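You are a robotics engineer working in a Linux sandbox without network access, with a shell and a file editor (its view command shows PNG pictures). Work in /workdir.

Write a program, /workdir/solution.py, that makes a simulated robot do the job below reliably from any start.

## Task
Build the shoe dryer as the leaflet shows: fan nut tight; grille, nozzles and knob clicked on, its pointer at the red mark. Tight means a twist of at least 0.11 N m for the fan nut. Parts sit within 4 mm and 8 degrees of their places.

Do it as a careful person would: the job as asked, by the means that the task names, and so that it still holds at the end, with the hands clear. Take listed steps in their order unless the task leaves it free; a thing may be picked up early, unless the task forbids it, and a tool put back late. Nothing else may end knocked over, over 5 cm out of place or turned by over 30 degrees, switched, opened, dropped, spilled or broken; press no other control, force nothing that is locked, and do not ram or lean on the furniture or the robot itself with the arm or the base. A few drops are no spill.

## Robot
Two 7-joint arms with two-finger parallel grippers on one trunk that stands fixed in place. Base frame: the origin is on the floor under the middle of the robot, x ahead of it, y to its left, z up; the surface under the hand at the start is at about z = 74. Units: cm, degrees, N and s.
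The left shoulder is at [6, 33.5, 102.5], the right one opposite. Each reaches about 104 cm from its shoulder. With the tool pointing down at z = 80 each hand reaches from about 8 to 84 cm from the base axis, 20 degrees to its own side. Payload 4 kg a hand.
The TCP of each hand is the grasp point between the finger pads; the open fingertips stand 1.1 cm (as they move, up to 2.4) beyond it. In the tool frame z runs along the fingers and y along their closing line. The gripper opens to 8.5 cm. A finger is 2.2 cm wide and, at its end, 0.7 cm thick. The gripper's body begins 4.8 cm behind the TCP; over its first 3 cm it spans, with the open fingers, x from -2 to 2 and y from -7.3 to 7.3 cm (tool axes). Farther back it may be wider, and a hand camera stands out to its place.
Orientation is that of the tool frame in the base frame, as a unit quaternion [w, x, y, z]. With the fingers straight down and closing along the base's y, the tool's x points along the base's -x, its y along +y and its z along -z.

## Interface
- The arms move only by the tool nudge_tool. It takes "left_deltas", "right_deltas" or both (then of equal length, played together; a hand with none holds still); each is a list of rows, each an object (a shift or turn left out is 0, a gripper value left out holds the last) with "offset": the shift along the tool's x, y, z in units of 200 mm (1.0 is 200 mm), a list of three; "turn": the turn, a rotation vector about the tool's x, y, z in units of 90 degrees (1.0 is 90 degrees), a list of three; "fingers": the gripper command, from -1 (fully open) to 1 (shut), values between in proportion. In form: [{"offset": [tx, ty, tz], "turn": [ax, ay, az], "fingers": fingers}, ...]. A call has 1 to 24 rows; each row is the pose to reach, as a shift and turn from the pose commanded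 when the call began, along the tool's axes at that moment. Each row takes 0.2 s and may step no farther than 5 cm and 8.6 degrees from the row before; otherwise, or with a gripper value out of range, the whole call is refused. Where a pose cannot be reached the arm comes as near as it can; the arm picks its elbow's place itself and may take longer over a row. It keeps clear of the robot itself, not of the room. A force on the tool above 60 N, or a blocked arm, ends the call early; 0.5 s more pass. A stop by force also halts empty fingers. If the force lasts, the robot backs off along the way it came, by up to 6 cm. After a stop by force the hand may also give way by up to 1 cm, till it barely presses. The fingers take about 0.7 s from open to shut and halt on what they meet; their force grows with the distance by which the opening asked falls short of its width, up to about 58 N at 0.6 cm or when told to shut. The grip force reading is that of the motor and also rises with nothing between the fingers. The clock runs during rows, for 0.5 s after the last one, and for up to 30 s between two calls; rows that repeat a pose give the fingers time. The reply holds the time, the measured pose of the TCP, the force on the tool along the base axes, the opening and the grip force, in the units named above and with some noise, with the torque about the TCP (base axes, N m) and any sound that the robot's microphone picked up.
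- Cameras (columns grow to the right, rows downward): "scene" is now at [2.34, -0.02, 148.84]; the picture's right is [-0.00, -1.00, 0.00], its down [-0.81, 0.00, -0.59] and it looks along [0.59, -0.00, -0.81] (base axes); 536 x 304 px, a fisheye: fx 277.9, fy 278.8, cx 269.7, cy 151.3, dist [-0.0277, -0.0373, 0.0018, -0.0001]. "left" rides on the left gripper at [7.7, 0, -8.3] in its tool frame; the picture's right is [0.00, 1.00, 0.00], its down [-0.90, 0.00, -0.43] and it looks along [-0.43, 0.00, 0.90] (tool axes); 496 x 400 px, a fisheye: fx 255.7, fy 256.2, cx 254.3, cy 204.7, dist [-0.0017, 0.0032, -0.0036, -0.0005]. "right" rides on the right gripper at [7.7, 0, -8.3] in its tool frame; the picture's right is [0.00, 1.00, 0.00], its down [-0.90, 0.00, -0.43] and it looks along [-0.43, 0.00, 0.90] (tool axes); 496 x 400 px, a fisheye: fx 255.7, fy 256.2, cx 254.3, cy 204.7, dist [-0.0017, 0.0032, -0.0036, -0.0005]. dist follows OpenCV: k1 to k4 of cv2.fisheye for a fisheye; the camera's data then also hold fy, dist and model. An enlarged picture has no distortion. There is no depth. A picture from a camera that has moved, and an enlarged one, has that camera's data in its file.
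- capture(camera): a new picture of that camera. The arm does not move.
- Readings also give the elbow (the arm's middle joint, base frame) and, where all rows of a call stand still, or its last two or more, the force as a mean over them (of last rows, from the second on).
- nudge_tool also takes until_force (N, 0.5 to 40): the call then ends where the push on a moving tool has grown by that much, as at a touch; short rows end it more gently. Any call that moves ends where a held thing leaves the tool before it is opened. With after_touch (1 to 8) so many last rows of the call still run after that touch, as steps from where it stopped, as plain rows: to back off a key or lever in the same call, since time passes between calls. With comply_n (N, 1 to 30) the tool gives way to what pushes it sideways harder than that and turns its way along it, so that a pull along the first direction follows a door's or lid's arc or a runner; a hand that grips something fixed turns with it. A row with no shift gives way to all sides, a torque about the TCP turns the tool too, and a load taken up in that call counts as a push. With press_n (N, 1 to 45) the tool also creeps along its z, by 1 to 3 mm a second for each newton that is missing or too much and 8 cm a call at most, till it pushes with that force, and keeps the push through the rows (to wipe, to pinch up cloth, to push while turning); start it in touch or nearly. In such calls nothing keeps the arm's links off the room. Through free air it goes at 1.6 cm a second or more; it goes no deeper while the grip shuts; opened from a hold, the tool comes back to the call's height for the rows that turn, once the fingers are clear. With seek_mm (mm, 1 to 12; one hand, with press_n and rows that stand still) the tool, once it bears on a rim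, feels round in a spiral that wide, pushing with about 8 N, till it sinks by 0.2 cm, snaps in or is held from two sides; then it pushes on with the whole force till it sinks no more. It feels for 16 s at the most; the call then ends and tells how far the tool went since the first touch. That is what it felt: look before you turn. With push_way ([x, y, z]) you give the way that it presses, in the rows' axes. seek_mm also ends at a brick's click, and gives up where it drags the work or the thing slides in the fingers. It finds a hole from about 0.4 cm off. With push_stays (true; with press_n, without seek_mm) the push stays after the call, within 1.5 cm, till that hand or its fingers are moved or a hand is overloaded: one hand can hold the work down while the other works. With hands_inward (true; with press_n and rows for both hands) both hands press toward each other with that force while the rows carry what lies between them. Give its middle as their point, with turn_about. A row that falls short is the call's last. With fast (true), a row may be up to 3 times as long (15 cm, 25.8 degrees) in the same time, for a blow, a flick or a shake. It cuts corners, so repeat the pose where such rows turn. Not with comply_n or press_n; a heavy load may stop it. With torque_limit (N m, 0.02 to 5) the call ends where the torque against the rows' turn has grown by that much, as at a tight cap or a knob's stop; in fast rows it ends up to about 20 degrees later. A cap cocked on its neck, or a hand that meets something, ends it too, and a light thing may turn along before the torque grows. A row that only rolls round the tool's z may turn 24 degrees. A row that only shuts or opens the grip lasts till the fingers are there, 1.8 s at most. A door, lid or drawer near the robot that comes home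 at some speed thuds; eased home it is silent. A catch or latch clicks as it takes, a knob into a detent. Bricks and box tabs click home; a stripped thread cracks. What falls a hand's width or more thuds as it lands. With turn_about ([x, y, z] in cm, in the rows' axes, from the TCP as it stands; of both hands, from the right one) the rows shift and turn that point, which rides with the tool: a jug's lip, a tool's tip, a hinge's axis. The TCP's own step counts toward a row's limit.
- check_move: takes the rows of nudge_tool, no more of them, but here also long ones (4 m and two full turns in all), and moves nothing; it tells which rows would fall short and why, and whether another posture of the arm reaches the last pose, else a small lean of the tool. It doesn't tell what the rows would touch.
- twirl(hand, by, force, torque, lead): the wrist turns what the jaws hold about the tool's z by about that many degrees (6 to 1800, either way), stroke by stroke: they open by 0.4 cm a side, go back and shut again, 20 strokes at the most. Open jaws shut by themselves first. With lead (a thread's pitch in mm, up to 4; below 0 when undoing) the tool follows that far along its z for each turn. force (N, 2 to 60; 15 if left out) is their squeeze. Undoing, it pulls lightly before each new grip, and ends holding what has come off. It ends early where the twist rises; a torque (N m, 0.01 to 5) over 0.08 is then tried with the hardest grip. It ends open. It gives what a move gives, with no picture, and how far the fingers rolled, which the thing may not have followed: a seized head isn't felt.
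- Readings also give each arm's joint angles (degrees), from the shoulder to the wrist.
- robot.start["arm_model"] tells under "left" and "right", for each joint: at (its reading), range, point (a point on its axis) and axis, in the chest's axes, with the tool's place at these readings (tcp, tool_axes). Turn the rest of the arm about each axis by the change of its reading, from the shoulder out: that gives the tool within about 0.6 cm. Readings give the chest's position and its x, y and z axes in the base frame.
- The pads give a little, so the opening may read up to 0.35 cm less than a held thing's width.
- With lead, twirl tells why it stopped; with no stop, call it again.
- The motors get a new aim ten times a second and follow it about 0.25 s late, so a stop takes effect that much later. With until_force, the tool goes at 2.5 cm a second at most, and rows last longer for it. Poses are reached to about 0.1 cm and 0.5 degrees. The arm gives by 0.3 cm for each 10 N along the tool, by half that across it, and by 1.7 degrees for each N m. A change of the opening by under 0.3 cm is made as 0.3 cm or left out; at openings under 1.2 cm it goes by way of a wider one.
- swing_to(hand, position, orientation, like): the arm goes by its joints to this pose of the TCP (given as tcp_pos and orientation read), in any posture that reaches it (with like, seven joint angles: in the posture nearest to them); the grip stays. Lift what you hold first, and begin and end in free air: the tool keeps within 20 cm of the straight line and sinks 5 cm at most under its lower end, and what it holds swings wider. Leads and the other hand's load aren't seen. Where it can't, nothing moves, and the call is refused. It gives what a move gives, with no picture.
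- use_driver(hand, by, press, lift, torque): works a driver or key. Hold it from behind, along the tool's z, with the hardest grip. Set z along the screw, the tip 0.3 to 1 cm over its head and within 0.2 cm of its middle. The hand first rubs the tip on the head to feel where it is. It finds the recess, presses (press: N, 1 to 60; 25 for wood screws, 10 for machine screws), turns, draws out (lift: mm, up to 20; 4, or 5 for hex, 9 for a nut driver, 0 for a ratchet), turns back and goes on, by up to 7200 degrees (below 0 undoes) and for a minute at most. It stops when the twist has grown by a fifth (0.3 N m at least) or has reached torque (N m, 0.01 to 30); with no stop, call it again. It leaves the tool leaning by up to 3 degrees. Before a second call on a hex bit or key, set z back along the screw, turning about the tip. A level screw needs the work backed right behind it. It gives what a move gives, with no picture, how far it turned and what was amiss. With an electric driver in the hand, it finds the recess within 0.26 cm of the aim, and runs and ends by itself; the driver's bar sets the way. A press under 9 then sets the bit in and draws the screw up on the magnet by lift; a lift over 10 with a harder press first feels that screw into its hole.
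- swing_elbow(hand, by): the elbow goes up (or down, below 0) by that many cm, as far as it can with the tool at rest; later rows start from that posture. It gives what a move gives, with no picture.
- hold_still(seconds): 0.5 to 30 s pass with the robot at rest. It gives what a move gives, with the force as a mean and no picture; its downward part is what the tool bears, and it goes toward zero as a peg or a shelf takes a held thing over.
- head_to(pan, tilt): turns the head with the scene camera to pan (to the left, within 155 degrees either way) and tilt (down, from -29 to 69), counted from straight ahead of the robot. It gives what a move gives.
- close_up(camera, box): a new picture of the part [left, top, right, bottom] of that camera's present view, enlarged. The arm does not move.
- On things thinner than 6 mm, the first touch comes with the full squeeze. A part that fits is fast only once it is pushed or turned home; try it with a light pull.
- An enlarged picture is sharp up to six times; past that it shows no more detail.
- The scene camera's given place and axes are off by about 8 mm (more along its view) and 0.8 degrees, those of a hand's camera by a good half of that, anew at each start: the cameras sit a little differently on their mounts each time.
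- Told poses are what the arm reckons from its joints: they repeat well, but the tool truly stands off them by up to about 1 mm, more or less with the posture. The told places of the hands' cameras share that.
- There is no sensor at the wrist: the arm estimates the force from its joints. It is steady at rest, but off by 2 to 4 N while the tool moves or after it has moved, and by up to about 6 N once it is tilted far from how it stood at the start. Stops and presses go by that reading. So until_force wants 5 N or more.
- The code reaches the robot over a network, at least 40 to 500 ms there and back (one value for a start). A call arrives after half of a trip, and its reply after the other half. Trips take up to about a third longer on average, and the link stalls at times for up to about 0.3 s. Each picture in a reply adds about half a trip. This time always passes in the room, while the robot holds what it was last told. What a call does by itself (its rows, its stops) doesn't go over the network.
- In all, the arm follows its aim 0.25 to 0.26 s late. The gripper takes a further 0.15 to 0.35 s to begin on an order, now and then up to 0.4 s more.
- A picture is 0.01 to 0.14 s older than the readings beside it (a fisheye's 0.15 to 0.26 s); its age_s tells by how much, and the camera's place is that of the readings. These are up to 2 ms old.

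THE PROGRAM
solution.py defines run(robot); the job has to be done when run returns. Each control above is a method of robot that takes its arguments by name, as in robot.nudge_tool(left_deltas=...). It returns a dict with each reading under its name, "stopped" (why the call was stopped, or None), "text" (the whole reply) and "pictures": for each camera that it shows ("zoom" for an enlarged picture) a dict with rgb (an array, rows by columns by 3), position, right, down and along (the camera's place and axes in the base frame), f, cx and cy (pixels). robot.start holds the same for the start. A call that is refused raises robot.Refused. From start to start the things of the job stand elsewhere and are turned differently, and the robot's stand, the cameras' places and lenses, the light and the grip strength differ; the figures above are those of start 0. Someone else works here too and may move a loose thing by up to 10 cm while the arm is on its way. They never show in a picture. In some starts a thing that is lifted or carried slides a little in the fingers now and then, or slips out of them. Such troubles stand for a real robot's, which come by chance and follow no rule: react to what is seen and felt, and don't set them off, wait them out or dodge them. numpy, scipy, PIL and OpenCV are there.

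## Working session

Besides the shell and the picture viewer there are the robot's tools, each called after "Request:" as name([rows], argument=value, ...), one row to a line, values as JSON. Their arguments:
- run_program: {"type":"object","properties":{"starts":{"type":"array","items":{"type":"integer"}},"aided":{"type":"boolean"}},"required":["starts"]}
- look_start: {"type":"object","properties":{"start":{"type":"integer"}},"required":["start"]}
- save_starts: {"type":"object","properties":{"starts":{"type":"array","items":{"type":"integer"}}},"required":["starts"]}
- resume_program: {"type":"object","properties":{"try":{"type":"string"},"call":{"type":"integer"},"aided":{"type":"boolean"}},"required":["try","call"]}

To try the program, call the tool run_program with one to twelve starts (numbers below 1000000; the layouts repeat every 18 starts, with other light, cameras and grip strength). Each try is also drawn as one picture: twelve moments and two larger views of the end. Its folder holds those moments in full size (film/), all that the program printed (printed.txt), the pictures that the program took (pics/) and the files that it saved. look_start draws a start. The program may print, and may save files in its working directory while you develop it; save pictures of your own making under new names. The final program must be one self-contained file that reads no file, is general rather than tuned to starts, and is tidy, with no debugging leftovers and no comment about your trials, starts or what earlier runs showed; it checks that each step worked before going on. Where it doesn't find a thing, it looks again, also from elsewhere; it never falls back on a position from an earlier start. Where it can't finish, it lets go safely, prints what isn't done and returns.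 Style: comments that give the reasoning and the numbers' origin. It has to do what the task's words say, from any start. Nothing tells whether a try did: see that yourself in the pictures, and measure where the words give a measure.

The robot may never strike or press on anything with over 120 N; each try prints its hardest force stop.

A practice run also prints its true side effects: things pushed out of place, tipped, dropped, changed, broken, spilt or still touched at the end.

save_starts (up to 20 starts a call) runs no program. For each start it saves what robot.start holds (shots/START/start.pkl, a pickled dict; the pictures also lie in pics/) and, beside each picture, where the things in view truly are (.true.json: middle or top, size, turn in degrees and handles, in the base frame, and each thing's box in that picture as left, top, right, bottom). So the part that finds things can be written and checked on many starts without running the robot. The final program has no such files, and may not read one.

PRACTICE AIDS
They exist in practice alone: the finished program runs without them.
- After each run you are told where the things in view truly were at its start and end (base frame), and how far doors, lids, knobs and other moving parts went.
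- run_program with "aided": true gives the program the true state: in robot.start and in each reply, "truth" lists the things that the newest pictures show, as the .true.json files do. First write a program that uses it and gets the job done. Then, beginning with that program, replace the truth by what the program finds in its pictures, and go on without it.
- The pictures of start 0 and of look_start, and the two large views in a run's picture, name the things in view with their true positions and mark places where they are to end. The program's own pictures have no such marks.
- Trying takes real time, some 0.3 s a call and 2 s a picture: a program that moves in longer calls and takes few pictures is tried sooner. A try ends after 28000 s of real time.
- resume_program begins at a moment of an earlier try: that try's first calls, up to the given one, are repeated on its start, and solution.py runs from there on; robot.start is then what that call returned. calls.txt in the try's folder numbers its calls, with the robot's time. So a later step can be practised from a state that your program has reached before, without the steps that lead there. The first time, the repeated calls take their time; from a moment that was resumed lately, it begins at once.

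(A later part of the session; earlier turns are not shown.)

```bash
cd /workdir; cat dev/src/60_job.py
```

```text
# ---------------------------------------------------------------------------- the job

class Job:
    """Takes the steps in order; after any trouble it looks the bench over and goes on from there."""

    def __init__(self, robot):
        self.robot, readings = robot, dict(robot.start)
        self.arms = [Arm(robot, side, readings) for side in ("left", "right")]
        self.bench = None
        self.plan = None  # for the part in work

    # ------------------------------------------------------------------------ moving

    def go(self, arm, goal, height=LOW):
        """Goes round all that is known, and over the given height in case something has been moved."""
        bench = self.bench
        room = laden_balls(arm.width, arm.load), bench.things(), bench.level(height)
        hubs = (arm.vantage(bench.dryer.pose.p, 35, roll) for roll in (0, 90, -90))
        for stops in ([arm.pose, goal], *([arm.pose, hub, goal] for hub in (*hubs, arm.park))):
            legs = [bench.route(arm, start, end, *room) for start, end in zip(stops, stops[1:])]
            if all(legs):
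                break
        else:
            raise Trouble(f"no clear way for the {arm.side} arm")
        reply = arm.follow(Pose.join(legs), 2.5 if arm.load else 4.5)
        if reply["stopped"] or length(arm.pose.p - goal.p) > 1.5:
            raise Trouble(f"the {arm.side} arm was held up")

    def park(self, arm):
        if length(arm.pose.p - arm.park.p) > 2:
            self.go(arm, arm.park, HIGH)
        if arm.twisted:
            arm.swing(arm.park)

    def travel(self, arm, goal, height=LOW):
        for other in self.arms:
            if other is not arm or arm.twisted and not arm.load:
                self.park(other)
        self.go(arm, goal, height)

    # ------------------------------------------------------------------------ looking

    def look_ahead(self):
        """Finds the dryer and the leaflet roughly, with the head; the table is at about 74."""
        for pan, tilt in ((0, 55), (20, 48), (-20, 48), (0, 65)):
            self.robot.head_to(pan=pan, tilt=tilt)
            near, wide = (View(self.robot.close_up(camera="scene", box=box)["pictures"]["zoom"], Pose(), (0, 0), np.empty((0, 4)))
                          for box in ([150, 50, 390, 250], [130, 20, 440, 270]))
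            rough = search(DRYER, [near], grid(np.array([55, 0, 74 - TABLE]), (20, 28), 0.8), spin(np.arange(0, 180, 4)), 0.8)[0]
            # Only the slot tells one end from the other; the dial is meant to face the user.
            poses = [rough.pose @ Pose(R=spin(angle)) for angle in (0, 180)]
            found = max((fit(DRYER, pose, [near], shifts(0.6, z=0.6, tilt=1, yaw=3)) for pose in poses), key=lambda f: f.score)
            if found.score > 0.45:
                card = search(LEAFLET, [wide], grid(np.array([80, 0, 74]), (25, 60), 1), spin(np.arange(-20, 21, 3)) @ lean(31),
                              1, resting=True)[0]
                dryer = Pose(found.pose.p, spin(heading(found.pose.R[:, 0]))).at_height(74 - TABLE)
                return Bench(dryer, [Thing(LEAFLET, card.pose)] if card.score > 0.3 else [])
        raise Trouble("the dryer is not to be seen")

    def overview(self, arm, out=0):
        """Pictures of the arm's half of the table, from over the tallest part; out widens the round."""
        views = []
        for x, y in ((-13, 14), (-13 - out, 38 + out), (7 + out, 38 + out), (7 + out, 14 - out)):
            target = self.bench.dryer.pose.p + (x, y * arm.sign, BOARD)
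            self.travel(arm, arm.vantage(target, 41), HIGH)
            views.append(arm.view())
        return views

    def tune_camera(self, arm, views):
        """Learns the camera's errors of place and colour from the dryer, seen from all round."""
        bench, close = self.bench, []
        for how in ((30, 135), (24, 45, 18, 90), (20, 0, 20), (24, -45, 18, -90), (30, -135)):
            self.travel(arm, arm.vantage(bench.dryer.pose.p, *how))
            close.append(arm.view())
        arm.mount, pose, miss = calibrate(close + views, bench.dryer.pose)
        if miss > 1:
            raise Trouble(f"the {arm.side} camera's pictures of the dryer disagree")
        bench.move_dryer(pose)
        plate = pose.outward(patch((-2, 0, 2), (-11, -9, 9, 11), [0]))
        arm.white = np.median(np.concatenate([sample(v.tint, v.project(plate)[None])[0][v.shows(plate)] for v in close]), axis=0)
        for view in views:
            view.tint -= np.float32(arm.white)

    def begin(self):
        for arm in self.arms:
            arm.grip(0)
            arm.swing(arm.park)
        self.bench, views = self.look_ahead(), []
        for arm in self.arms:
            own = self.overview(arm)
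            self.tune_camera(arm, own)
            views += own
        self.bench.find_dryer(views)
        self.follow_up(views, self.bench.find_standing(views))
        self.bench.find_bare(views)

    def survey(self, step):
        """Finds everything anew; a part that is wanted and not seen is sought in its place and farther out."""
        bench, views = self.bench, []
        for out in (0, 14):
            for arm in self.arms:
                arm.grip(0)
                views += self.overview(arm, out)
            bench.find_dryer(views)
            doubtful = bench.find_standing(views)
            if (bench.missing()[step.kind] or step in bench.entered) and not out:
                self.attempt(self.try_place, step)
            for place in reversed(bench.mishaps):
                if bench.missing() and not out:
                    with suppress(Trouble):
                        self.follow_up(self.close_views(Thing(ZONE, Pose(place).at_height(bench.level(0)))), [])
            self.follow_up(views, doubtful)
            if not bench.missing()[step.kind]:
                break
        bench.mishaps = bench.mishaps[-2:] if bench.missing() else []
        bench.find_bare(views)

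    def follow_up(self, views, finds):
        """Looks from close by at whatever may be one of the parts that do not stand plainly on the board."""
        bench, tried = self.bench, defaultdict(list)
        finds = finds + bench.find_spots(views) if bench.missing() else []
        for leaning in (False, True):
            finds = finds + bench.find_fallen(views, leaning)
            for _ in range(3):
                fresh = [(kind, f) for kind, f in finds if not near(Thing(kind.shape, f.pose).middle, tried[kind])]
                for part in bench.admit(fresh, 0.45):
                    tried[part.kind].append(part.middle)
                    closer = []
                    with suppress(Trouble):
                        closer = [(part.kind, self.examine(part))]
                    bench.loose.remove(part)
                    bench.admit(closer, 0.55)

    def close_views(self, thing):
        """Pictures from three sides."""
        arm, views = min(self.arms, key=lambda arm: length(arm.shoulder - thing.middle)), []
        for _ in range(3):
            self.travel(arm, self.bench.viewpoint(arm, thing, views))
            views.append(arm.view(thing.middle + patch(*[(-1, 1)] * 3) * (thing.shape.size / 3 + 1.5)))
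        return views

    def examine(self, part):
        return self.bench.resolve(part, self.close_views(part))

    # ------------------------------------------------------------------------ taking

    def pick(self, plan):
        """Takes a last look from over the part, grips it, and checks the width."""
        arm, part, bench, name = plan.arm, plan.part, self.bench, plan.part.kind.name
        self.plan = plan
        arm.grip(plan.grip.opening)
        self.travel(arm, (part.pose @ plan.grasp).backed(7))
        if not bench.confirm(part, [arm.view(part.hull)]):
            bench.doubts.append(part.pose.p)
            raise Trouble(f"the {name} is not as it was seen")
        tool = part.pose @ plan.grasp
        arm.move(tool.backed(6.5), rest=0)
        arm.feel(tool)
        short = tool.inward(arm.pose.p)
        if length(short) > 0.3:
            if near(arm.pose.p, bench.touches):  # a second time: no picture has shown what is there
                bench.obstacles += [Thing(BUMP, Pose(tip)) for tip in arm.pose.outward(hand_balls(arm.width)[[0, 1, 13, 14], :3])]
            bench.touches.append(arm.pose.p)
            arm.move(tool.backed(7))
            raise Trouble(f"the fingers met something beside the {name}")
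        arm.grip(0)
        if abs(arm.width - plan.grip.width + 0.1) > 0.4:
            bench.doubts.append(part.pose.p)
            arm.grip(plan.grip.opening)
            arm.move(tool.backed(7))
            raise Trouble(f"the fingers did not get the {name}")
        # The pads centre the part between them; only along them does the tool's own miss remain.
        arm.load = Thing(part.shape, Pose(-short * [1, 0, 1]) @ plan.grasp.inverse(), part.kind)
        bench.loose = [other for other in bench.loose if other is not part]

    def carry(self, plan, goal):
        """Lifts the part off its peg or out from between its neighbours, and brings it to the goal."""
        arm = plan.arm
        arm.move(arm.pose.raised(2), step=0.8, rest=0)
        self.travel(arm, goal @ arm.load.pose.inverse())
        if arm.width < plan.grip.width - 0.7:
            arm.load = arm.load if arm.width > 0.4 else None
            raise Trouble(f"the {plan.part.kind.name} slipped in the fingers")

    def see_load(self, plan, view):
        """A held part can slide along the fingers and tip between them; this finds out how it sits."""
        arm, kind = plan.arm, plan.part.kind
        tool = arm.pose
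        freedom = shifts(0.12, 0.03, 0.7) @ np.kron(np.eye(2), tool.R.T)
        freedom = np.r_[freedom, [np.r_[0, 0, 0, 6 * tool.R[:, 1]]]]
        if kind is KNOB:
            freedom = np.r_[freedom, shifts(0, yaw=4)]
        found = fit(kind.shape, tool @ arm.load.pose, [view], freedom, pivot=plan.grip.height * UP)
        if found.score > 0.35:
            arm.load.pose = tool.inverse() @ found.pose
        return arm.held

    def let_go(self, plan):
        arm, part = plan.arm, plan.arm.held
        arm.grip(min(plan.grip.width + 1, 8.5))
        arm.load = None
        arm.move(arm.pose.backed(7), step=1.5)
        return part

    def set_down(self, plan, goal):
        """Leaves the held part standing or lying at the goal."""
        arm = plan.arm
        self.carry(plan, goal.raised(3.5))
        self.see_load(plan, arm.view(arm.held.hull))
        tool = goal @ arm.load.pose.inverse()
        arm.move(tool.raised(2), step=1)
        arm.feel(tool.raised(-0.5), force=6)
        if arm.pose.p[2] > tool.p[2] + 0.3:  # the force reading of a tilted tool can stop it in free air
            arm.feel(tool.raised(-0.5), force=6)
        self.bench.loose.append(self.let_go(plan))

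    # ------------------------------------------------------------------------ fitting

    def aim(self, plan, step):
        """Sees the held part and its place in one picture, so that the camera's errors cancel."""
        arm, bench = plan.arm, self.bench
        spun = bench.seat(step).inverse() @ plan.goal
        view = arm.view(np.r_[arm.held.hull, bench.seat(step).at_height(bench.level(0)).outward(patch((-7, 7), (-7, 7), [0]))])
        part = self.see_load(plan, view)
        found = fit(DRYER, bench.dryer.pose, [view], shifts(0.4, yaw=0.3), [part, *bench.things(bench.dryer)], step.pose.p)
        if found.score < 0.33:
            raise Trouble("the dryer is not where it was seen")
        bench.move_dryer(found.pose)
        seat = bench.seat(step)
        if step.at in SOCKETS:  # these fits leave under 1 mm, so the socket is fitted alone, or its pipe, which has some play
            pipe = next((pipe for below, pipe in bench.built.items() if below.at == step.at and below.kind in PIPES), None)
            host = pipe or Thing(SOCKET, seat.at_height(bench.level(0)))
            freedom = shifts(0.05, tilt=1) if pipe else shifts(0.15, z=0.2)
            pose = fit(host.shape, host.pose, [view], freedom, [part, *bench.things(host, bench.dryer)], np.zeros(3)).pose
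            seat = Pose(pose.p + pose.axis * host.shape.top, seat.R).at_height(seat.p[2])
        tool = seat @ Pose(R=spun.R) @ arm.load.pose.inverse()
        if step.fall and bench.gaps(tool.raised(step.fall), hand_balls(arm.width), [bench.dryer], -np.inf).min() < -0.05:
            raise Trouble(f"the {step.kind.name} has slid too deep between the fingers")
        return tool

    def insert(self, arm, step, tool):
        """Puts the held part into its place, and tells whether it is home; tool is the pose that would seat it."""
        def proud():
            return arm.pose.p[2] - tool.p[2]

        arm.move(tool.raised(step.depth + 0.7), step=1)
        clicked = heard_click(arm.feel(tool.raised(step.fall - 0.5)))
        if step.kind is NUT:
            arm.screw(90, 0.05)  # so that the thread has it
            return False
        if step.push and proud() > step.depth - 0.25:  # not a strainer: dragged about, it tips between the fingers
            clicked |= heard_click(arm.nudge([{}] * 2, press_n=10, seek_mm=4, push_way=list(-arm.pose.R[2])))
        if step.push and not clicked:
            clicked = arm.lean_on(step.push, tool.p[2] - 0.6)
        if proud() > (step.fall + 0.1 if step.fall else step.depth - 0.12):
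            raise Trouble(f"the {step.kind.name} does not go in")
        return clicked or not step.clicks and (not step.push or -0.45 < proud() < 0.3)

    def inspect(self, plan, step):
        """The part as a picture shows it in its place or on the way in, or None."""
        bench, kind = self.bench, step.kind
        poses = Pose(bench.seat(step).p, plan.goal.R).raised(np.arange(0, 1 if step.fall else step.depth + 0.3, 0.7))
        view = plan.arm.view(poses.outward(kind.shape.hull).reshape(-1, 3))
        freedom = shifts(0.1, z=0.6, tilt=1.0 * (kind in PIPES))
        found = max((bench.identify(kind, pose, [view], freedom, bench.things()) for pose in poses), key=lambda f: f.score)
        return Thing(kind.shape, found.pose, kind) if found.score > 0.52 else None

    def tighten(self, plan):
        """Runs the nut down with a new, central grip; 0.15 N m is a third over what is asked."""
        self.pick(plan)
        tight = plan.arm.screw(1800, 0.15, calls=5)  # the thread takes about six turns
        self.let_go(plan)
        if not tight:
            raise Trouble("the nut does not come tight")

    def press(self, arm, step, hard):
        """Pushes on the part's top with the fingertips, which can't slide as a grip does; gives how proud it feels."""
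        opening, R = step.kind.straddle, arm.pose.R
        arm.grip(opening)
        corner = np.array([-np.sign(R[2, 0]) * (abs(R[2, 0]) > 0.08), 0, tip_reach(opening)])  # the tips' lowest
        home = Pose(self.bench.seat(step).p + step.kind.shape.top * UP - R @ corner, R)
        arm.move(home.raised(step.depth + 1))
        clicked = heard_click(arm.feel(home.raised(-0.9)))
        if hard and not clicked and (step.clicks or arm.pose.p[2] > home.p[2] + 0.3):
            clicked = arm.lean_on(50, home.p[2] - 0.6)  # push fits take up to 45 N
        proud = 0 if clicked else arm.pose.p[2] - home.p[2]
        arm.move(arm.pose.backed(7), step=1.5)
        return proud

    def secure(self, plan, step, home):
        """Checks, by sight and touch, a part that was let go in its place, and brings it home if it isn't."""
        arm, bench = plan.arm, self.bench
        part, proud = self.inspect(plan, step), 0
        if part and step.kind is NUT:
            self.tighten(replace(plan, part=part))
            part = self.inspect(plan, step)
        if not (home and bench.looks_home(part, step)):
            proud = self.press(arm, step, hard=part and step.push)
            part = self.inspect(plan, step)
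        if bench.looks_home(part, step) and (abs(proud) < 0.35 or step.fall):
            bench.built[step] = part
        elif part and proud > -0.5:
            bench.loose.append(part)  # it is to be lifted out and fitted anew

    def try_place(self, step):
        """A part may have been left in its place unfinished, or have fallen into it."""
        part = Thing(step.kind.shape, self.bench.seat(step).raised(step.fall), step.kind)
        plan = self.bench.best(self.bench.fittings(self.arms, part, step))
        if plan:
            self.travel(plan.arm, (plan.goal @ plan.grasp).backed(7), HIGH)
            self.secure(plan, step, home=step.kind is STRAINER)

    def install(self, plan, step):
        self.pick(plan)
        self.carry(plan, plan.goal.raised(7))  # from here the camera sees past the part into its place
        home = self.insert(plan.arm, step, self.aim(plan, step))
        self.bench.entered.add(step)
        self.let_go(plan)
        self.secure(plan, step, home)
        if step not in self.bench.built:
            raise Trouble(f"the {step.kind.name} is not home")

    # ------------------------------------------------------------------------ the order of work

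    def advance(self, step):
        """Does the step, or moves a part so that it can be done."""
        bench, kind = self.bench, step.kind
        parts = [part for part in bench.loose if part.kind is kind]
        if not parts:
            raise Trouble(f"no {kind.name} is to be seen")
        if step in bench.entered and bench.missing()[kind]:
            raise Trouble(f"a {kind.name} may be stuck in its place")
        for part in bench.loose:
            bench.settle(part)
        plan = bench.best(plan for part in parts if part.pose.tilt < 40 for plan in bench.fittings(self.arms, part, step))
        if plan:
            return self.install(plan, step)
        plan = bench.shifting(self.arms, parts)
        if not plan:
            raise Trouble(f"no {kind.name} can be gripped")
        self.pick(plan)
        self.set_down(plan, plan.goal)
        bench.loose[-1].pose = self.examine(bench.loose[-1]).pose  # it settles, and may roll

    def recover(self):
        """Puts a part that is still held back where it was taken, or else straight down; lets what fell come to rest."""
        plan, self.plan = self.plan, None
        if plan:
            arm = plan.arm
            self.bench.mishaps.append(arm.pose.p)
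            if arm.load:
                self.bench.doubts.append(plan.part.pose.p)
                with suppress(Trouble):
                    self.set_down(plan, plan.part.pose)
            if arm.load:
                with suppress(Trouble):
                    arm.feel(arm.pose.raised(self.bench.level(TABLE) - arm.held.hull[:, 2].min()), force=6)
                    self.let_go(plan)
        self.robot.hold_still(seconds=3)

    def attempt(self, action, *arguments):
        """Tells whether the action went through; if not, the hands are made free."""
        try:
            action(*arguments)
        except Trouble as trouble:
            print(f"Trouble: {trouble}.")
            self.recover()
            return False
        return True

    def work(self):
        if not any(self.attempt(self.begin) for _ in range(3)):
            return
        for step in STEPS:
            known = True  # whether the bench is as it was last seen
            for _ in range(10):
                known = known or self.attempt(self.survey, step)
                if known and step not in self.bench.built:
                    known = self.attempt(self.advance, step)
                if step in self.bench.built:
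                    break
            else:
                return


def run(robot):
    job = Job(robot)
    job.work()
    for arm in job.arms if job.bench else ():
        job.attempt(job.park, arm)
    built = job.bench.built if job.bench else {}
    faults = [f"a {step.kind.name} is not fitted" for step in STEPS if step not in built]
    faults += ["the knob's pointer is off the mark" for part in built.values() if job.bench.pointer_is_off(part)]
    print(f"Not done: {', '.join(faults)}." if faults else "The shoe dryer is built.")
```

```bash
cd /workdir; cat dev/hooks.py dev/scatter.py dev/t_scat.py dev/t_hard.py dev/lib.py dev/sum.sh dev/lg.sh
```

```text
# ======== development hooks (never in the final file)
import pickle,sys,traceback,time as _time
_CAP=2200
_log=open('log.txt','w');_S={'truth':[],'clock':0,'rec':[],'n':0,'npic':0}
_NM={'fan wheel':'fan wheel','fan nut':'fan nut','filter':'dust filter','grille':'fan grille','knob':'timer knob','cartridge':'scent cartridge','strainer':'lint strainer','short pipe':'short air pipe','long pipe':'long air pipe','blue nozzle':'blue shoe nozzle','orange nozzle':'orange shoe nozzle'}
def L(*a): print(f"[{_S['n']} {_S['clock']:.0f}s]",*a,file=_log,flush=True)
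def _r(v,k=2): return np.round(v,k).tolist()
def _true(kind,pose):
    m=pose.outward(kind.shape.middle[None])[0]
    c=[t for t in _S['truth'] if t['name']==_NM[kind.name]]
    if not c: return ''
    t=min(c,key=lambda t:length(m-t['centre']))
    return f"err{_r(m-t['centre'])} truetilt {t['tilt']}"+(f" dyaw {wrap(heading(pose.R[:,0])-t['yaw']-90):.0f}" if kind.mark else '')
class _Rec:
    def __init__(s,robot): s.r=robot;s.start=robot.start;s.Refused=robot.Refused
    def __getattr__(s,name):
        def f(**k):
            try: rep=getattr(s.r,name)(**k)
            except s.r.Refused as e:
                _S['rec'].append((name,k,str(e)));L('REFUSED',name,e);raise
            _S['n']+=1;_S['clock']=rep.get('clock',_S['clock'])
            if _S['clock']>_CAP: raise RuntimeError('time cap')
            if rep.get('truth'): _S['truth']=rep['truth']
            q=dict(rep);q['pictures']={c:{x:y for x,y in p.items() if x!='rgb'} for c,p in (rep.get('pictures') or {}).items()}
            _S['rec'].append((name,k,q))
            extra=[l for l in rep['text'].split('\n') if l.startswith(('heard','stopped','seek','felt','fingers rolled','press'))]
            if rep['stopped'] or extra:
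                side=k.get('hand') or ('left' if 'left_deltas' in k else 'right')
                L('   ',name,{x:y for x,y in k.items() if 'deltas' not in x and x!='push_way'},'z',rep[side+'_tcp_pos'][2],'F',rep[side+'_contact_force'],' / '.join(x[:110] for x in extra) or rep['stopped'])
            return rep
        return f
_KS={s.kind.shape:s.kind for s in STEPS}
_fit=fit
def fit(shape,pose,views,freedom,others=(),pivot=None):
    f=_fit(shape,pose,views,freedom,others,pivot);who=sys._getframe(1).f_code.co_name
    if who in('confirm','see_load','aim','refined') or who=='identify' and len(views)<5:
        k=_KS.get(shape)
        L('  fit',who.replace('confirm','pick'),k.name if k else 'dryer',f'score {f.score:.2f} shown {f.shown:.2f} n {f.count} moved',_r(f.pose.p-pose.p),_r(turn_vector(f.pose.R@pose.R.T),1),_true(k,f.pose) if k else _r(f.pose.p))
    return f
def _wrap(cls,name,before=None,after=None):
    g=getattr(cls,name)
    def f(*a,**k):
        if before: before(*a,**k)
        try: r=g(*a,**k)
        except Trouble as e:
            if name in('advance','begin','survey','try_place','set_down'): L('TROUBLE',type(e).__name__,e,[x.name for x in traceback.extract_tb(e.__traceback__) if x.name!='f'])
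            raise
        if after: after(r,*a,**k)
        return r
    setattr(cls,name,f)
_wrap(Job,'survey');_wrap(Job,'begin')
_wrap(Job,'advance',lambda j,s:L('== step',STEPS.index(s),s.kind.name))
_wrap(Job,'pick',lambda j,p:L(' plan',p.arm.side,f'tilt {180-p.grasp.tilt:.0f} merit {p.merit:.1f} from',_r(p.part.pose.p,1),f'ptilt {p.part.pose.tilt:.0f} to',_r(p.goal.p,1)),lambda r,j,p:L('  gripped',p.arm.width))
_wrap(Job,'insert',None,lambda r,j,a,s,t:L(f'  inserted gap {a.pose.p[2]-t.p[2]:.2f} xy',_r((a.pose.p-t.p)[:2]),'home',r))
_wrap(Arm,'lean_on',None,lambda r,a,fo,fl:L(f'  leaned gap {a.pose.p[2]-fl-.6:.2f} click',r,'lastF',_S['rec'][-2][2][a.side+'_contact_force']))
_wrap(Job,'inspect',None,lambda r,j,p,s:L('  inspect',f'proud {r.middle[2]-j.bench.level(s.seat)-r.shape.middle[2]:.2f}' if r else None))
_wrap(Job,'press',None,lambda r,j,a,s,hard:L(f'  pressed proud {r:.2f}'))
_wrap(Arm,'swing',lambda a,g:L(' swing',a.side,a.read('joint angles')))
_wrap(Job,'try_place',lambda j,s:L(' try_place'))
_wrap(Job,'set_down',lambda j,p,g:L(' set_down at',_r(g.p,1),f'tilt {g.tilt:.0f}'))
_wrap(Job,'examine',lambda j,p:L(' examine',p.kind.name,_r(p.middle,1),f'tilt {p.pose.tilt:.0f}'),lambda r,j,p:L(' examined',_r(Thing(p.shape,r.pose).middle,1),f'score {r.score:.2f} tilt {r.pose.tilt:.0f}',_true(p.kind,r.pose)))
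_wrap(Job,'follow_up',None,lambda r,j,v,d:_sv(j.bench))
_sv=(lambda b:L('survey: missing',[k.name for k in b.missing()],'dryer',_r(b.dryer.pose.p),_r(heading(b.dryer.pose.R[:,0])),'odd',[(p.kind.name,_r(p.middle,1),round(float(p.pose.tilt)),_true(p.kind,p.pose)) for p in b.loose if p.pose.tilt>1 or abs(p.pose.p[2]-b.level(BOARD))>.4]))
_run=run
def run(robot):
    t=_time.time()
    try: _run(_Rec(robot))
    except Exception:
        L(traceback.format_exc());print(traceback.format_exc()[-400:])
    L('end real',round(_time.time()-t))
    st=dict(robot.start);st['pictures']={c:{x:y for x,y in p.items() if x!='rgb'} for c,p in st['pictures'].items()}
    pickle.dump((st,_S['rec']),open('rec.pkl','wb'))

# ======== development only: lets small parts fall near the dryer and photographs where they lie
import zlib
_CAP=1500
def _work(self):
    rng=np.random.default_rng(zlib.crc32(self.robot.start['pictures']['scene']['rgb'].tobytes()))
    if not any(self.attempt(self.begin) for _ in range(3)): return
    b=self.bench
    for k in (2,3):
        self.attempt(self.advance,STEPS[k]);L('RESULT',k,STEPS[k].kind.name,'ok' if STEPS[k] in b.built else 'FAILED')
    for k in (6,7,8,9,4,1):
        step=STEPS[k]
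        try:
            plan=b.best(p for part in b.loose if part.kind is step.kind for p in b.fittings(self.arms,part,step))
            if not plan: continue
            self.pick(plan);arm=plan.arm
            while True:
                xy=rng.uniform(-1,1,2)*(14.5,16.5)
                if min(length(xy-s) for s in SOCKETS)>4.5 and length(xy)>2 and length(xy-(9.7,0))>4 and all(length((b.dryer.pose.p+[*xy,0]-m)[:2])>7 for m in b.mishaps): break
            p=b.dryer.pose.outward(np.array([[*xy,5.5 if length(xy)<7.5 else 3.5]]))[0]
            self.carry(plan,Pose(p,plan.goal.R))
            d=rng.normal(size=2);d=np.r_[unit(d),0]@arm.pose.R/20
            arm.load=None
            arm.nudge([{'offset':list(d*.9*i),'fingers':1-5.2/4.25} for i in range(1,7)])
            self.robot.hold_still(seconds=2);b.mishaps.append(arm.pose.p);arm.grip(0)
            L('SCATTER',step.kind.name,_r(arm.pose.p,1))
            self.close_views(Thing(ZONE,Pose(b.mishaps[-1]).at_height(b.level(0))));L('SEEN')
        except Trouble as e:
            L('TROUBLE',e);self.recover()
    for arm in self.arms: arm.grip(0);self.overview(arm)
    L('OVERVIEW')
Job.work=_work
import sys,re;sys.path.insert(0,'/workdir/dev')
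from t_hard import *
def scat(d):
    P=run_pics(d);C=run_cal(d);lf=leaflet(d).pose
    for l in open(d+'/log.txt'):
        if l[0]!='[': continue
        n=int(l[1:].split()[0]);m=re.search(r'SCATTER (.*?) (\[.*\])',l)
        if m: a,kind,at=n,KINDS[m[1]],np.array(eval(m[2]))
        if 'SEEN' in l:
            ks=[k for k in P if a<k<=n];V=[run_view(P,C,k) for k in ks];T={}
            for k in ks:
                for t in P[k]['truth'] or []:
                    for key in [key for key in T if key[0]==t['name'] and length(np.array(key[1])-t['centre'])<1]: del T[key]
                    T[t['name'],tuple(t['centre'])]=t
            yield n,kind,at,V,[t for t in T.values() if t['name'] in NM],C,lf
if __name__=='__main__':
  for d in sorted(glob.glob('runs/020_*'))[int(sys.argv[1])::2]:
    old=[]
    for n,kind,at,V,T,C,lf in scat(d):
        c=[t for t in T if NM[t['name']]==kind.name and not any(length(np.array(t['centre'])-o)<.7 for o in old)]
        c=sorted(c,key=lambda t:length((t['centre']-at)[:2]))[:1]
        if not c: print(d[-4:],n,'not in view');continue
        old.append(np.array(c[0]['centre']))
        B=Bench(Pose(*C['dryer']),[Thing(LEAFLET,lf)])
        for s in STEPS[2:4]: B.built[s]=Thing(s.kind.shape,B.seat(s),s.kind)
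        for t in T:
            k=KINDS[NM[t['name']]]
            if t is not c[0] and k not in(FILTER,GRILLE): B.loose.append(Thing(k.shape,Pose(t['centre'],spin(t['yaw']+90))@Pose(-k.shape.middle),k))
        n0=len(B.loose);B.missing=lambda B=B,n0=n0,kind=kind:Counter({kind:1} if len(B.loose)==n0 else {})
        t0=time.time();desc=(kind.name,c[0]['centre'],c[0]['tilt'],round(float(length((c[0]['centre']-at)[:2]))))
        o=rank(B,V,[],c);print(d[-4:],n,desc,' '.join(o),'LOST' if c else '',f'{time.time()-t0:.0f}s',flush=True)
import sys,re;sys.path.insert(0,'/workdir/dev')
from lib import *
from t_c2 import leaflet
KINDS={s.kind.name:s.kind for s in STEPS}
NM={'fan wheel':'fan wheel','fan nut':'fan nut','dust filter':'filter','fan grille':'grille','timer knob':'knob','scent cartridge':'cartridge','lint strainer':'strainer','short air pipe':'short pipe','long air pipe':'long pipe','blue shoe nozzle':'blue nozzle','orange shoe nozzle':'orange nozzle'}
def surveys(d):
    """first survey after each drop or slip: (call of dryer fit, kind, built steps, dryer pose)"""
    built=[];want=None;dry=None
    for l in open(d+'/log.txt'):
        if l[0]!='[': continue
        n=int(l[1:].split()[0])
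        r=re.search(r'RESULT (\d+) .* ok',l)
        if r: built.append(STEPS[int(r[1])])
        r=re.search(r'fit pick (.*?) score',l)
        if r: kind=KINDS[r[1]]
        if 'HARD' in l or 'slipped out' in l: want=kind
        if 'fit refined' in l and want:
            yield n,want,list(built);want=None
def setup(d,n,built,extra=0):
    P=run_pics(d);C=run_cal(d);ks=[k for k in P if k<=n and P[k]['side']!='scene'][-8:];V=[run_view(P,C,k) for k in ks]
    B=Bench(Pose(*C['dryer']),[Thing(LEAFLET,leaflet(d).pose)])
    for s in built: B.built[s]=Thing(s.kind.shape,B.seat(s),s.kind)
    B.find_dryer(V);T={}
    for k in ks:
        for t in P[k]['truth'] or []:
            for key in [key for key in T if key[0]==t['name'] and length(np.array(key[1])-t['centre'])<.5]: del T[key]
            T[t['name'],tuple(t['centre'])]=t
    return B,V,list(T.values())
def rank(B,V,doubt,targets):
    """the order in which follow_up would examine candidates, until all targets are hit"""
    tried=defaultdict(list);finds=doubt+B.find_spots(V);out=[]
    for leaning in(False,True):
        if not B.missing(): break
        finds=finds+B.find_fallen(V,leaning)
        for _ in range(3):
            fresh=[(k,f) for k,f in finds if not near(Thing(k.shape,f.pose).middle,tried[k])]
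            for part in B.admit(fresh,.45):
                tried[part.kind].append(part.middle);sc=[f for k,f in finds if f.pose is part.pose][0]
                hit=[t for t in targets if NM[t['name']]==part.kind.name and length((part.middle-t['centre'])*[1,1,1.5])<2.2]
                out.append(('HIT' if hit else 'x')+f"{part.middle.round().astype(int).tolist() if not hit else ''}{sc.score:.2f}/{sc.count}")
                if hit: targets.remove(hit[0])
                else: B.loose.remove(part)
    return out
if __name__=='__main__':
    jobs=[(d,*c) for d in sorted(glob.glob('runs/019_*')) for c in surveys(d)]
    for i,(d,n,kind,built) in enumerate(jobs):
        if i%2!=int(sys.argv[1]) or len(sys.argv)>2 and f'{d[-4:]}:{n}' not in sys.argv: continue
        t0=time.time();B,V,T=setup(d,n,built);doubt=B.find_standing(V)
        targets=[t for t in T if t['name'] in NM and not any(length(p.middle-t['centre'])<1 for p in B.things())]
        ghosts=[(p.kind.name,p.middle.round(1).tolist()) for p in B.loose if p.kind is not ORANGE_NOZZLE and not any(NM.get(t['name'])==p.kind.name and length(p.middle-t['centre'])<1 for t in T)]
        desc=[(t['name'][-8:],t['centre'],t['tilt']) for t in targets]
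        o=rank(B,V,doubt,targets)
        print(f'{d[-4:]}:{n}',desc,'GHOSTS' if ghosts else '',ghosts or '',' '.join(o),'LOST' if targets else '',f'{time.time()-t0:.0f}s',flush=True)
import glob,pickle,json,time,os
_src=''.join(open(f).read() for f in sorted(glob.glob('/workdir/dev/src/*.py')))
import sys
_d=f'/tmp/src_{os.getpid()}';os.makedirs(_d,exist_ok=True);open(_d+'/all_src.py','w').write(_src);sys.path.insert(0,_d)
import importlib,all_src
globals().update({k:v for k,v in vars(all_src).items() if not k.startswith('__')})
def load(f): return pickle.load(open(f,'rb'))
def mkview(pic,mount=Pose(),white=(0,0)):
    if 'tool' in pic: tool=Pose(*pic['tool']);w=pic['width']
    elif 'tcp' in pic: tool=Pose(pic['tcp'],pic['R']);w=8.5
    else: tool=None
    if tool is None: balls=np.zeros((0,4))
    else:
        b=hand_balls(w)[:-4];balls=np.c_[tool.outward(b[:,:3]),b[:,3]]
    v=View(pic,mount,white,balls);v.rgb=pic['rgb'];return v
def draw(view,items,scale=1,crop=None):
    im=cv2.resize(view.rgb,None,fx=scale,fy=scale,interpolation=cv2.INTER_CUBIC)
    for shape,pose,*col in items:
        pts,_,_=visible_edges(shape,pose,view,())
        for u in view.project(pose.outward(pts)):
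            u=(u+0.5)*scale-0.5
            cv2.circle(im,(int(u[0]*16),int(u[1]*16)),12,col[0] if col else (255,0,0),-1,cv2.LINE_AA,4)
    return im
def sheet(ims,cols,out='/tmp/m.png',size=None):
    if size: ims=[cv2.resize(i,(size,size),interpolation=cv2.INTER_AREA) for i in ims]
    ims=list(ims)+[np.zeros_like(ims[0])]*(-len(ims)%cols)
    cv2.imwrite(out,np.vstack([np.hstack(ims[k:k+cols]) for k in range(0,len(ims),cols)])[...,::-1])
TN={'fan wheel':'fan','fan nut':'nut','dust filter':'filter','fan grille':'grille','timer knob':'knob','scent cartridge':'cart','lint strainer':'strainer','short air pipe':'short','long air pipe':'long','blue shoe nozzle':'blue','orange shoe nozzle':'orange'}
def survey_data(s):
    C=load('/workdir/dev/cal.pkl');d=load(f'/workdir/runs/013_start{s}/data.pkl');V=[]
    for side in('left','right'):
        c=C[s,side];b=Pose(*c[2:]);m=Pose(*c[:2]);w=[]
        for k in range(5):
            v=mkview(d[f'{side}_cal{k}'],m);P=b.outward(np.array([[x,y,0] for x in(-2,0,2) for y in(-11,-9,9,11)]));P=P[v.shows(P)]
            w+=list(sample(v.tint,v.project(P)[None])[0])
        w=np.median(w,0);V+=[mkview(d[f'{side}_sur{k}'],m,w) for k in range(4)]
    T={}
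    for k,p in d.items():
        if isinstance(p,dict) and p.get('truth'):
            for t in p['truth']: T[t['name'],tuple(t['centre'])]=t
    return d,V,b,list(T.values())
def run_pics(d):
    """call number -> picture dict (with rgb, tool pose, width, truth) of a run folder"""
    st,rec=load(d+'/rec.pkl');files=sorted(glob.glob(d+'/pics/*_zoom.png'),key=lambda f:int(os.path.basename(f).split('_')[0]))
    out={};n=0;k=0;R=dict(st)
    for name,kw,r in rec:
        if isinstance(r,str): continue
        n+=1;R.update(r)
        if name=='close_up':
            p=dict(r['pictures']['zoom']);p['file']=files[k];k+=1;s=kw['camera'];p['side']=s;p['truth']=r.get('truth')
            if s!='scene':
                w,x,y,z=R[s+'_orientation'];p['tool']=(np.array(R[s+'_tcp_pos']),Rotation.from_quat([x,y,z,w]).as_matrix());p['width']=R[s+'_grip_width']
            out[n]=p
    return out
def rgb(p):
    p['rgb']=cv2.imread(p['file'])[...,::-1].copy();return p
def run_cal(d):
    """mount and white of each hand camera in a run, and the dryer's pose"""
    f=d+'/cal.pkl'
    if not os.path.exists(f):
        P=run_pics(d);out={}
        import re
        b=Pose(eval(re.search(r'dryer (\[.*?\])',[l for l in open(d+'/log.txt') if 'survey:' in l][0])[1]))
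        for s in('left','right'):
            V=[mkview(rgb(p)) for p in [p for p in P.values() if p['side']==s][:9]]
            m,pose,miss=calibrate(V[4:]+V[:4],b);pl=pose.outward(patch((-2,0,2),(-11,-9,9,11),[0]))
            w=np.median(np.concatenate([sample(v.tint,v.project(pl)[None])[0][v.shows(pl)] for v in V[4:]]),axis=0)
            out[s]=(np.array(m.p),np.array(m.R),w);out['dryer']=(np.array(pose.p),np.array(pose.R))
        pickle.dump(out,open(f,'wb'))
    return load(f)
def run_view(P,C,n):
    p=P[n];c=C[p['side']];return mkview(rgb(dict(p)),Pose(c[0],c[1]),c[2])
def log_calls(d,pat):
    import re
    return [int(l[1:].split()[0]) for l in open(d+'/log.txt') if re.search(pat,l)]
def crop(v,point,half,size=260,items=()):
    c=v.project(np.array([point],float))[0];h=half/v.pixel_size(np.array(point,float));sc=size/(2*h)
    M=np.array([[sc,0,size/2-sc*c[0]],[0,sc,size/2-sc*c[1]]]);im=cv2.warpAffine(v.rgb,M,(size,size),flags=cv2.INTER_CUBIC)
    for shape,pose in items:
        for u in v.project(pose.outward(visible_edges(shape,pose,v,())[0])): cv2.circle(im,tuple((M@[*u,1]).astype(int).tolist()),1,(255,0,0),-1)
    return im
def views_of(d,a,b,point):
    P=run_pics(d);C=run_cal(d);V=[run_view(P,C,n) for n in P if a<=n<=b and P[n]['side']!='scene']
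    return [v for v in V if v.shows(np.array([point],float))[0]]
#!/bin/bash
# sum.sh run [from to]: the story of a run
awk -v a=${2:-0} -v b=${3:-99999} '{n=substr($1,2)+0} n>=a&&n<=b' /workdir/runs/$1/log.txt | grep -E "DROP|RESULT|TROUBLE|examined|plan |fit pick|survey:" | grep -v injected | sed "s/TROUBLE Trouble/T:/; s/\['advance.*//; s/ shown.*err/ err/; s/dryer \[.*odd/odd/; s/merit //; s/, /,/g" | awk '/examined/{split($0,x,"score "); if (x[2]+0<0.45) {f++; next}} /plan /{p=$0;sub(/^[^ ]* [^ ]* */,"",p);next} /fit pick/{print $1,p,"|",$(NF-5),$(NF-4),$(NF-3),$(NF-2),$(NF-1),$NF;next} {if(f){printf "(%d false) ",f;f=0} print}' | cut -c1-${4:-170}
#!/bin/bash
# lg.sh run from to : compact log between call numbers
awk -v a=$2 -v b=$3 '{n=substr($1,2)+0} n>=a&&n<=b' /workdir/runs/$1/log.txt | sed 's/stopped in row [0-9]* ([a-z]* hand): //; s/the force on the tool changed by as much as was asked.*/touch/; s/nudge_tool //; s/ \[-\?0.0, -\?0.0, -\?0.0\]//; s/the commanded pose.*//' | cut -c1-${4:-190}
```

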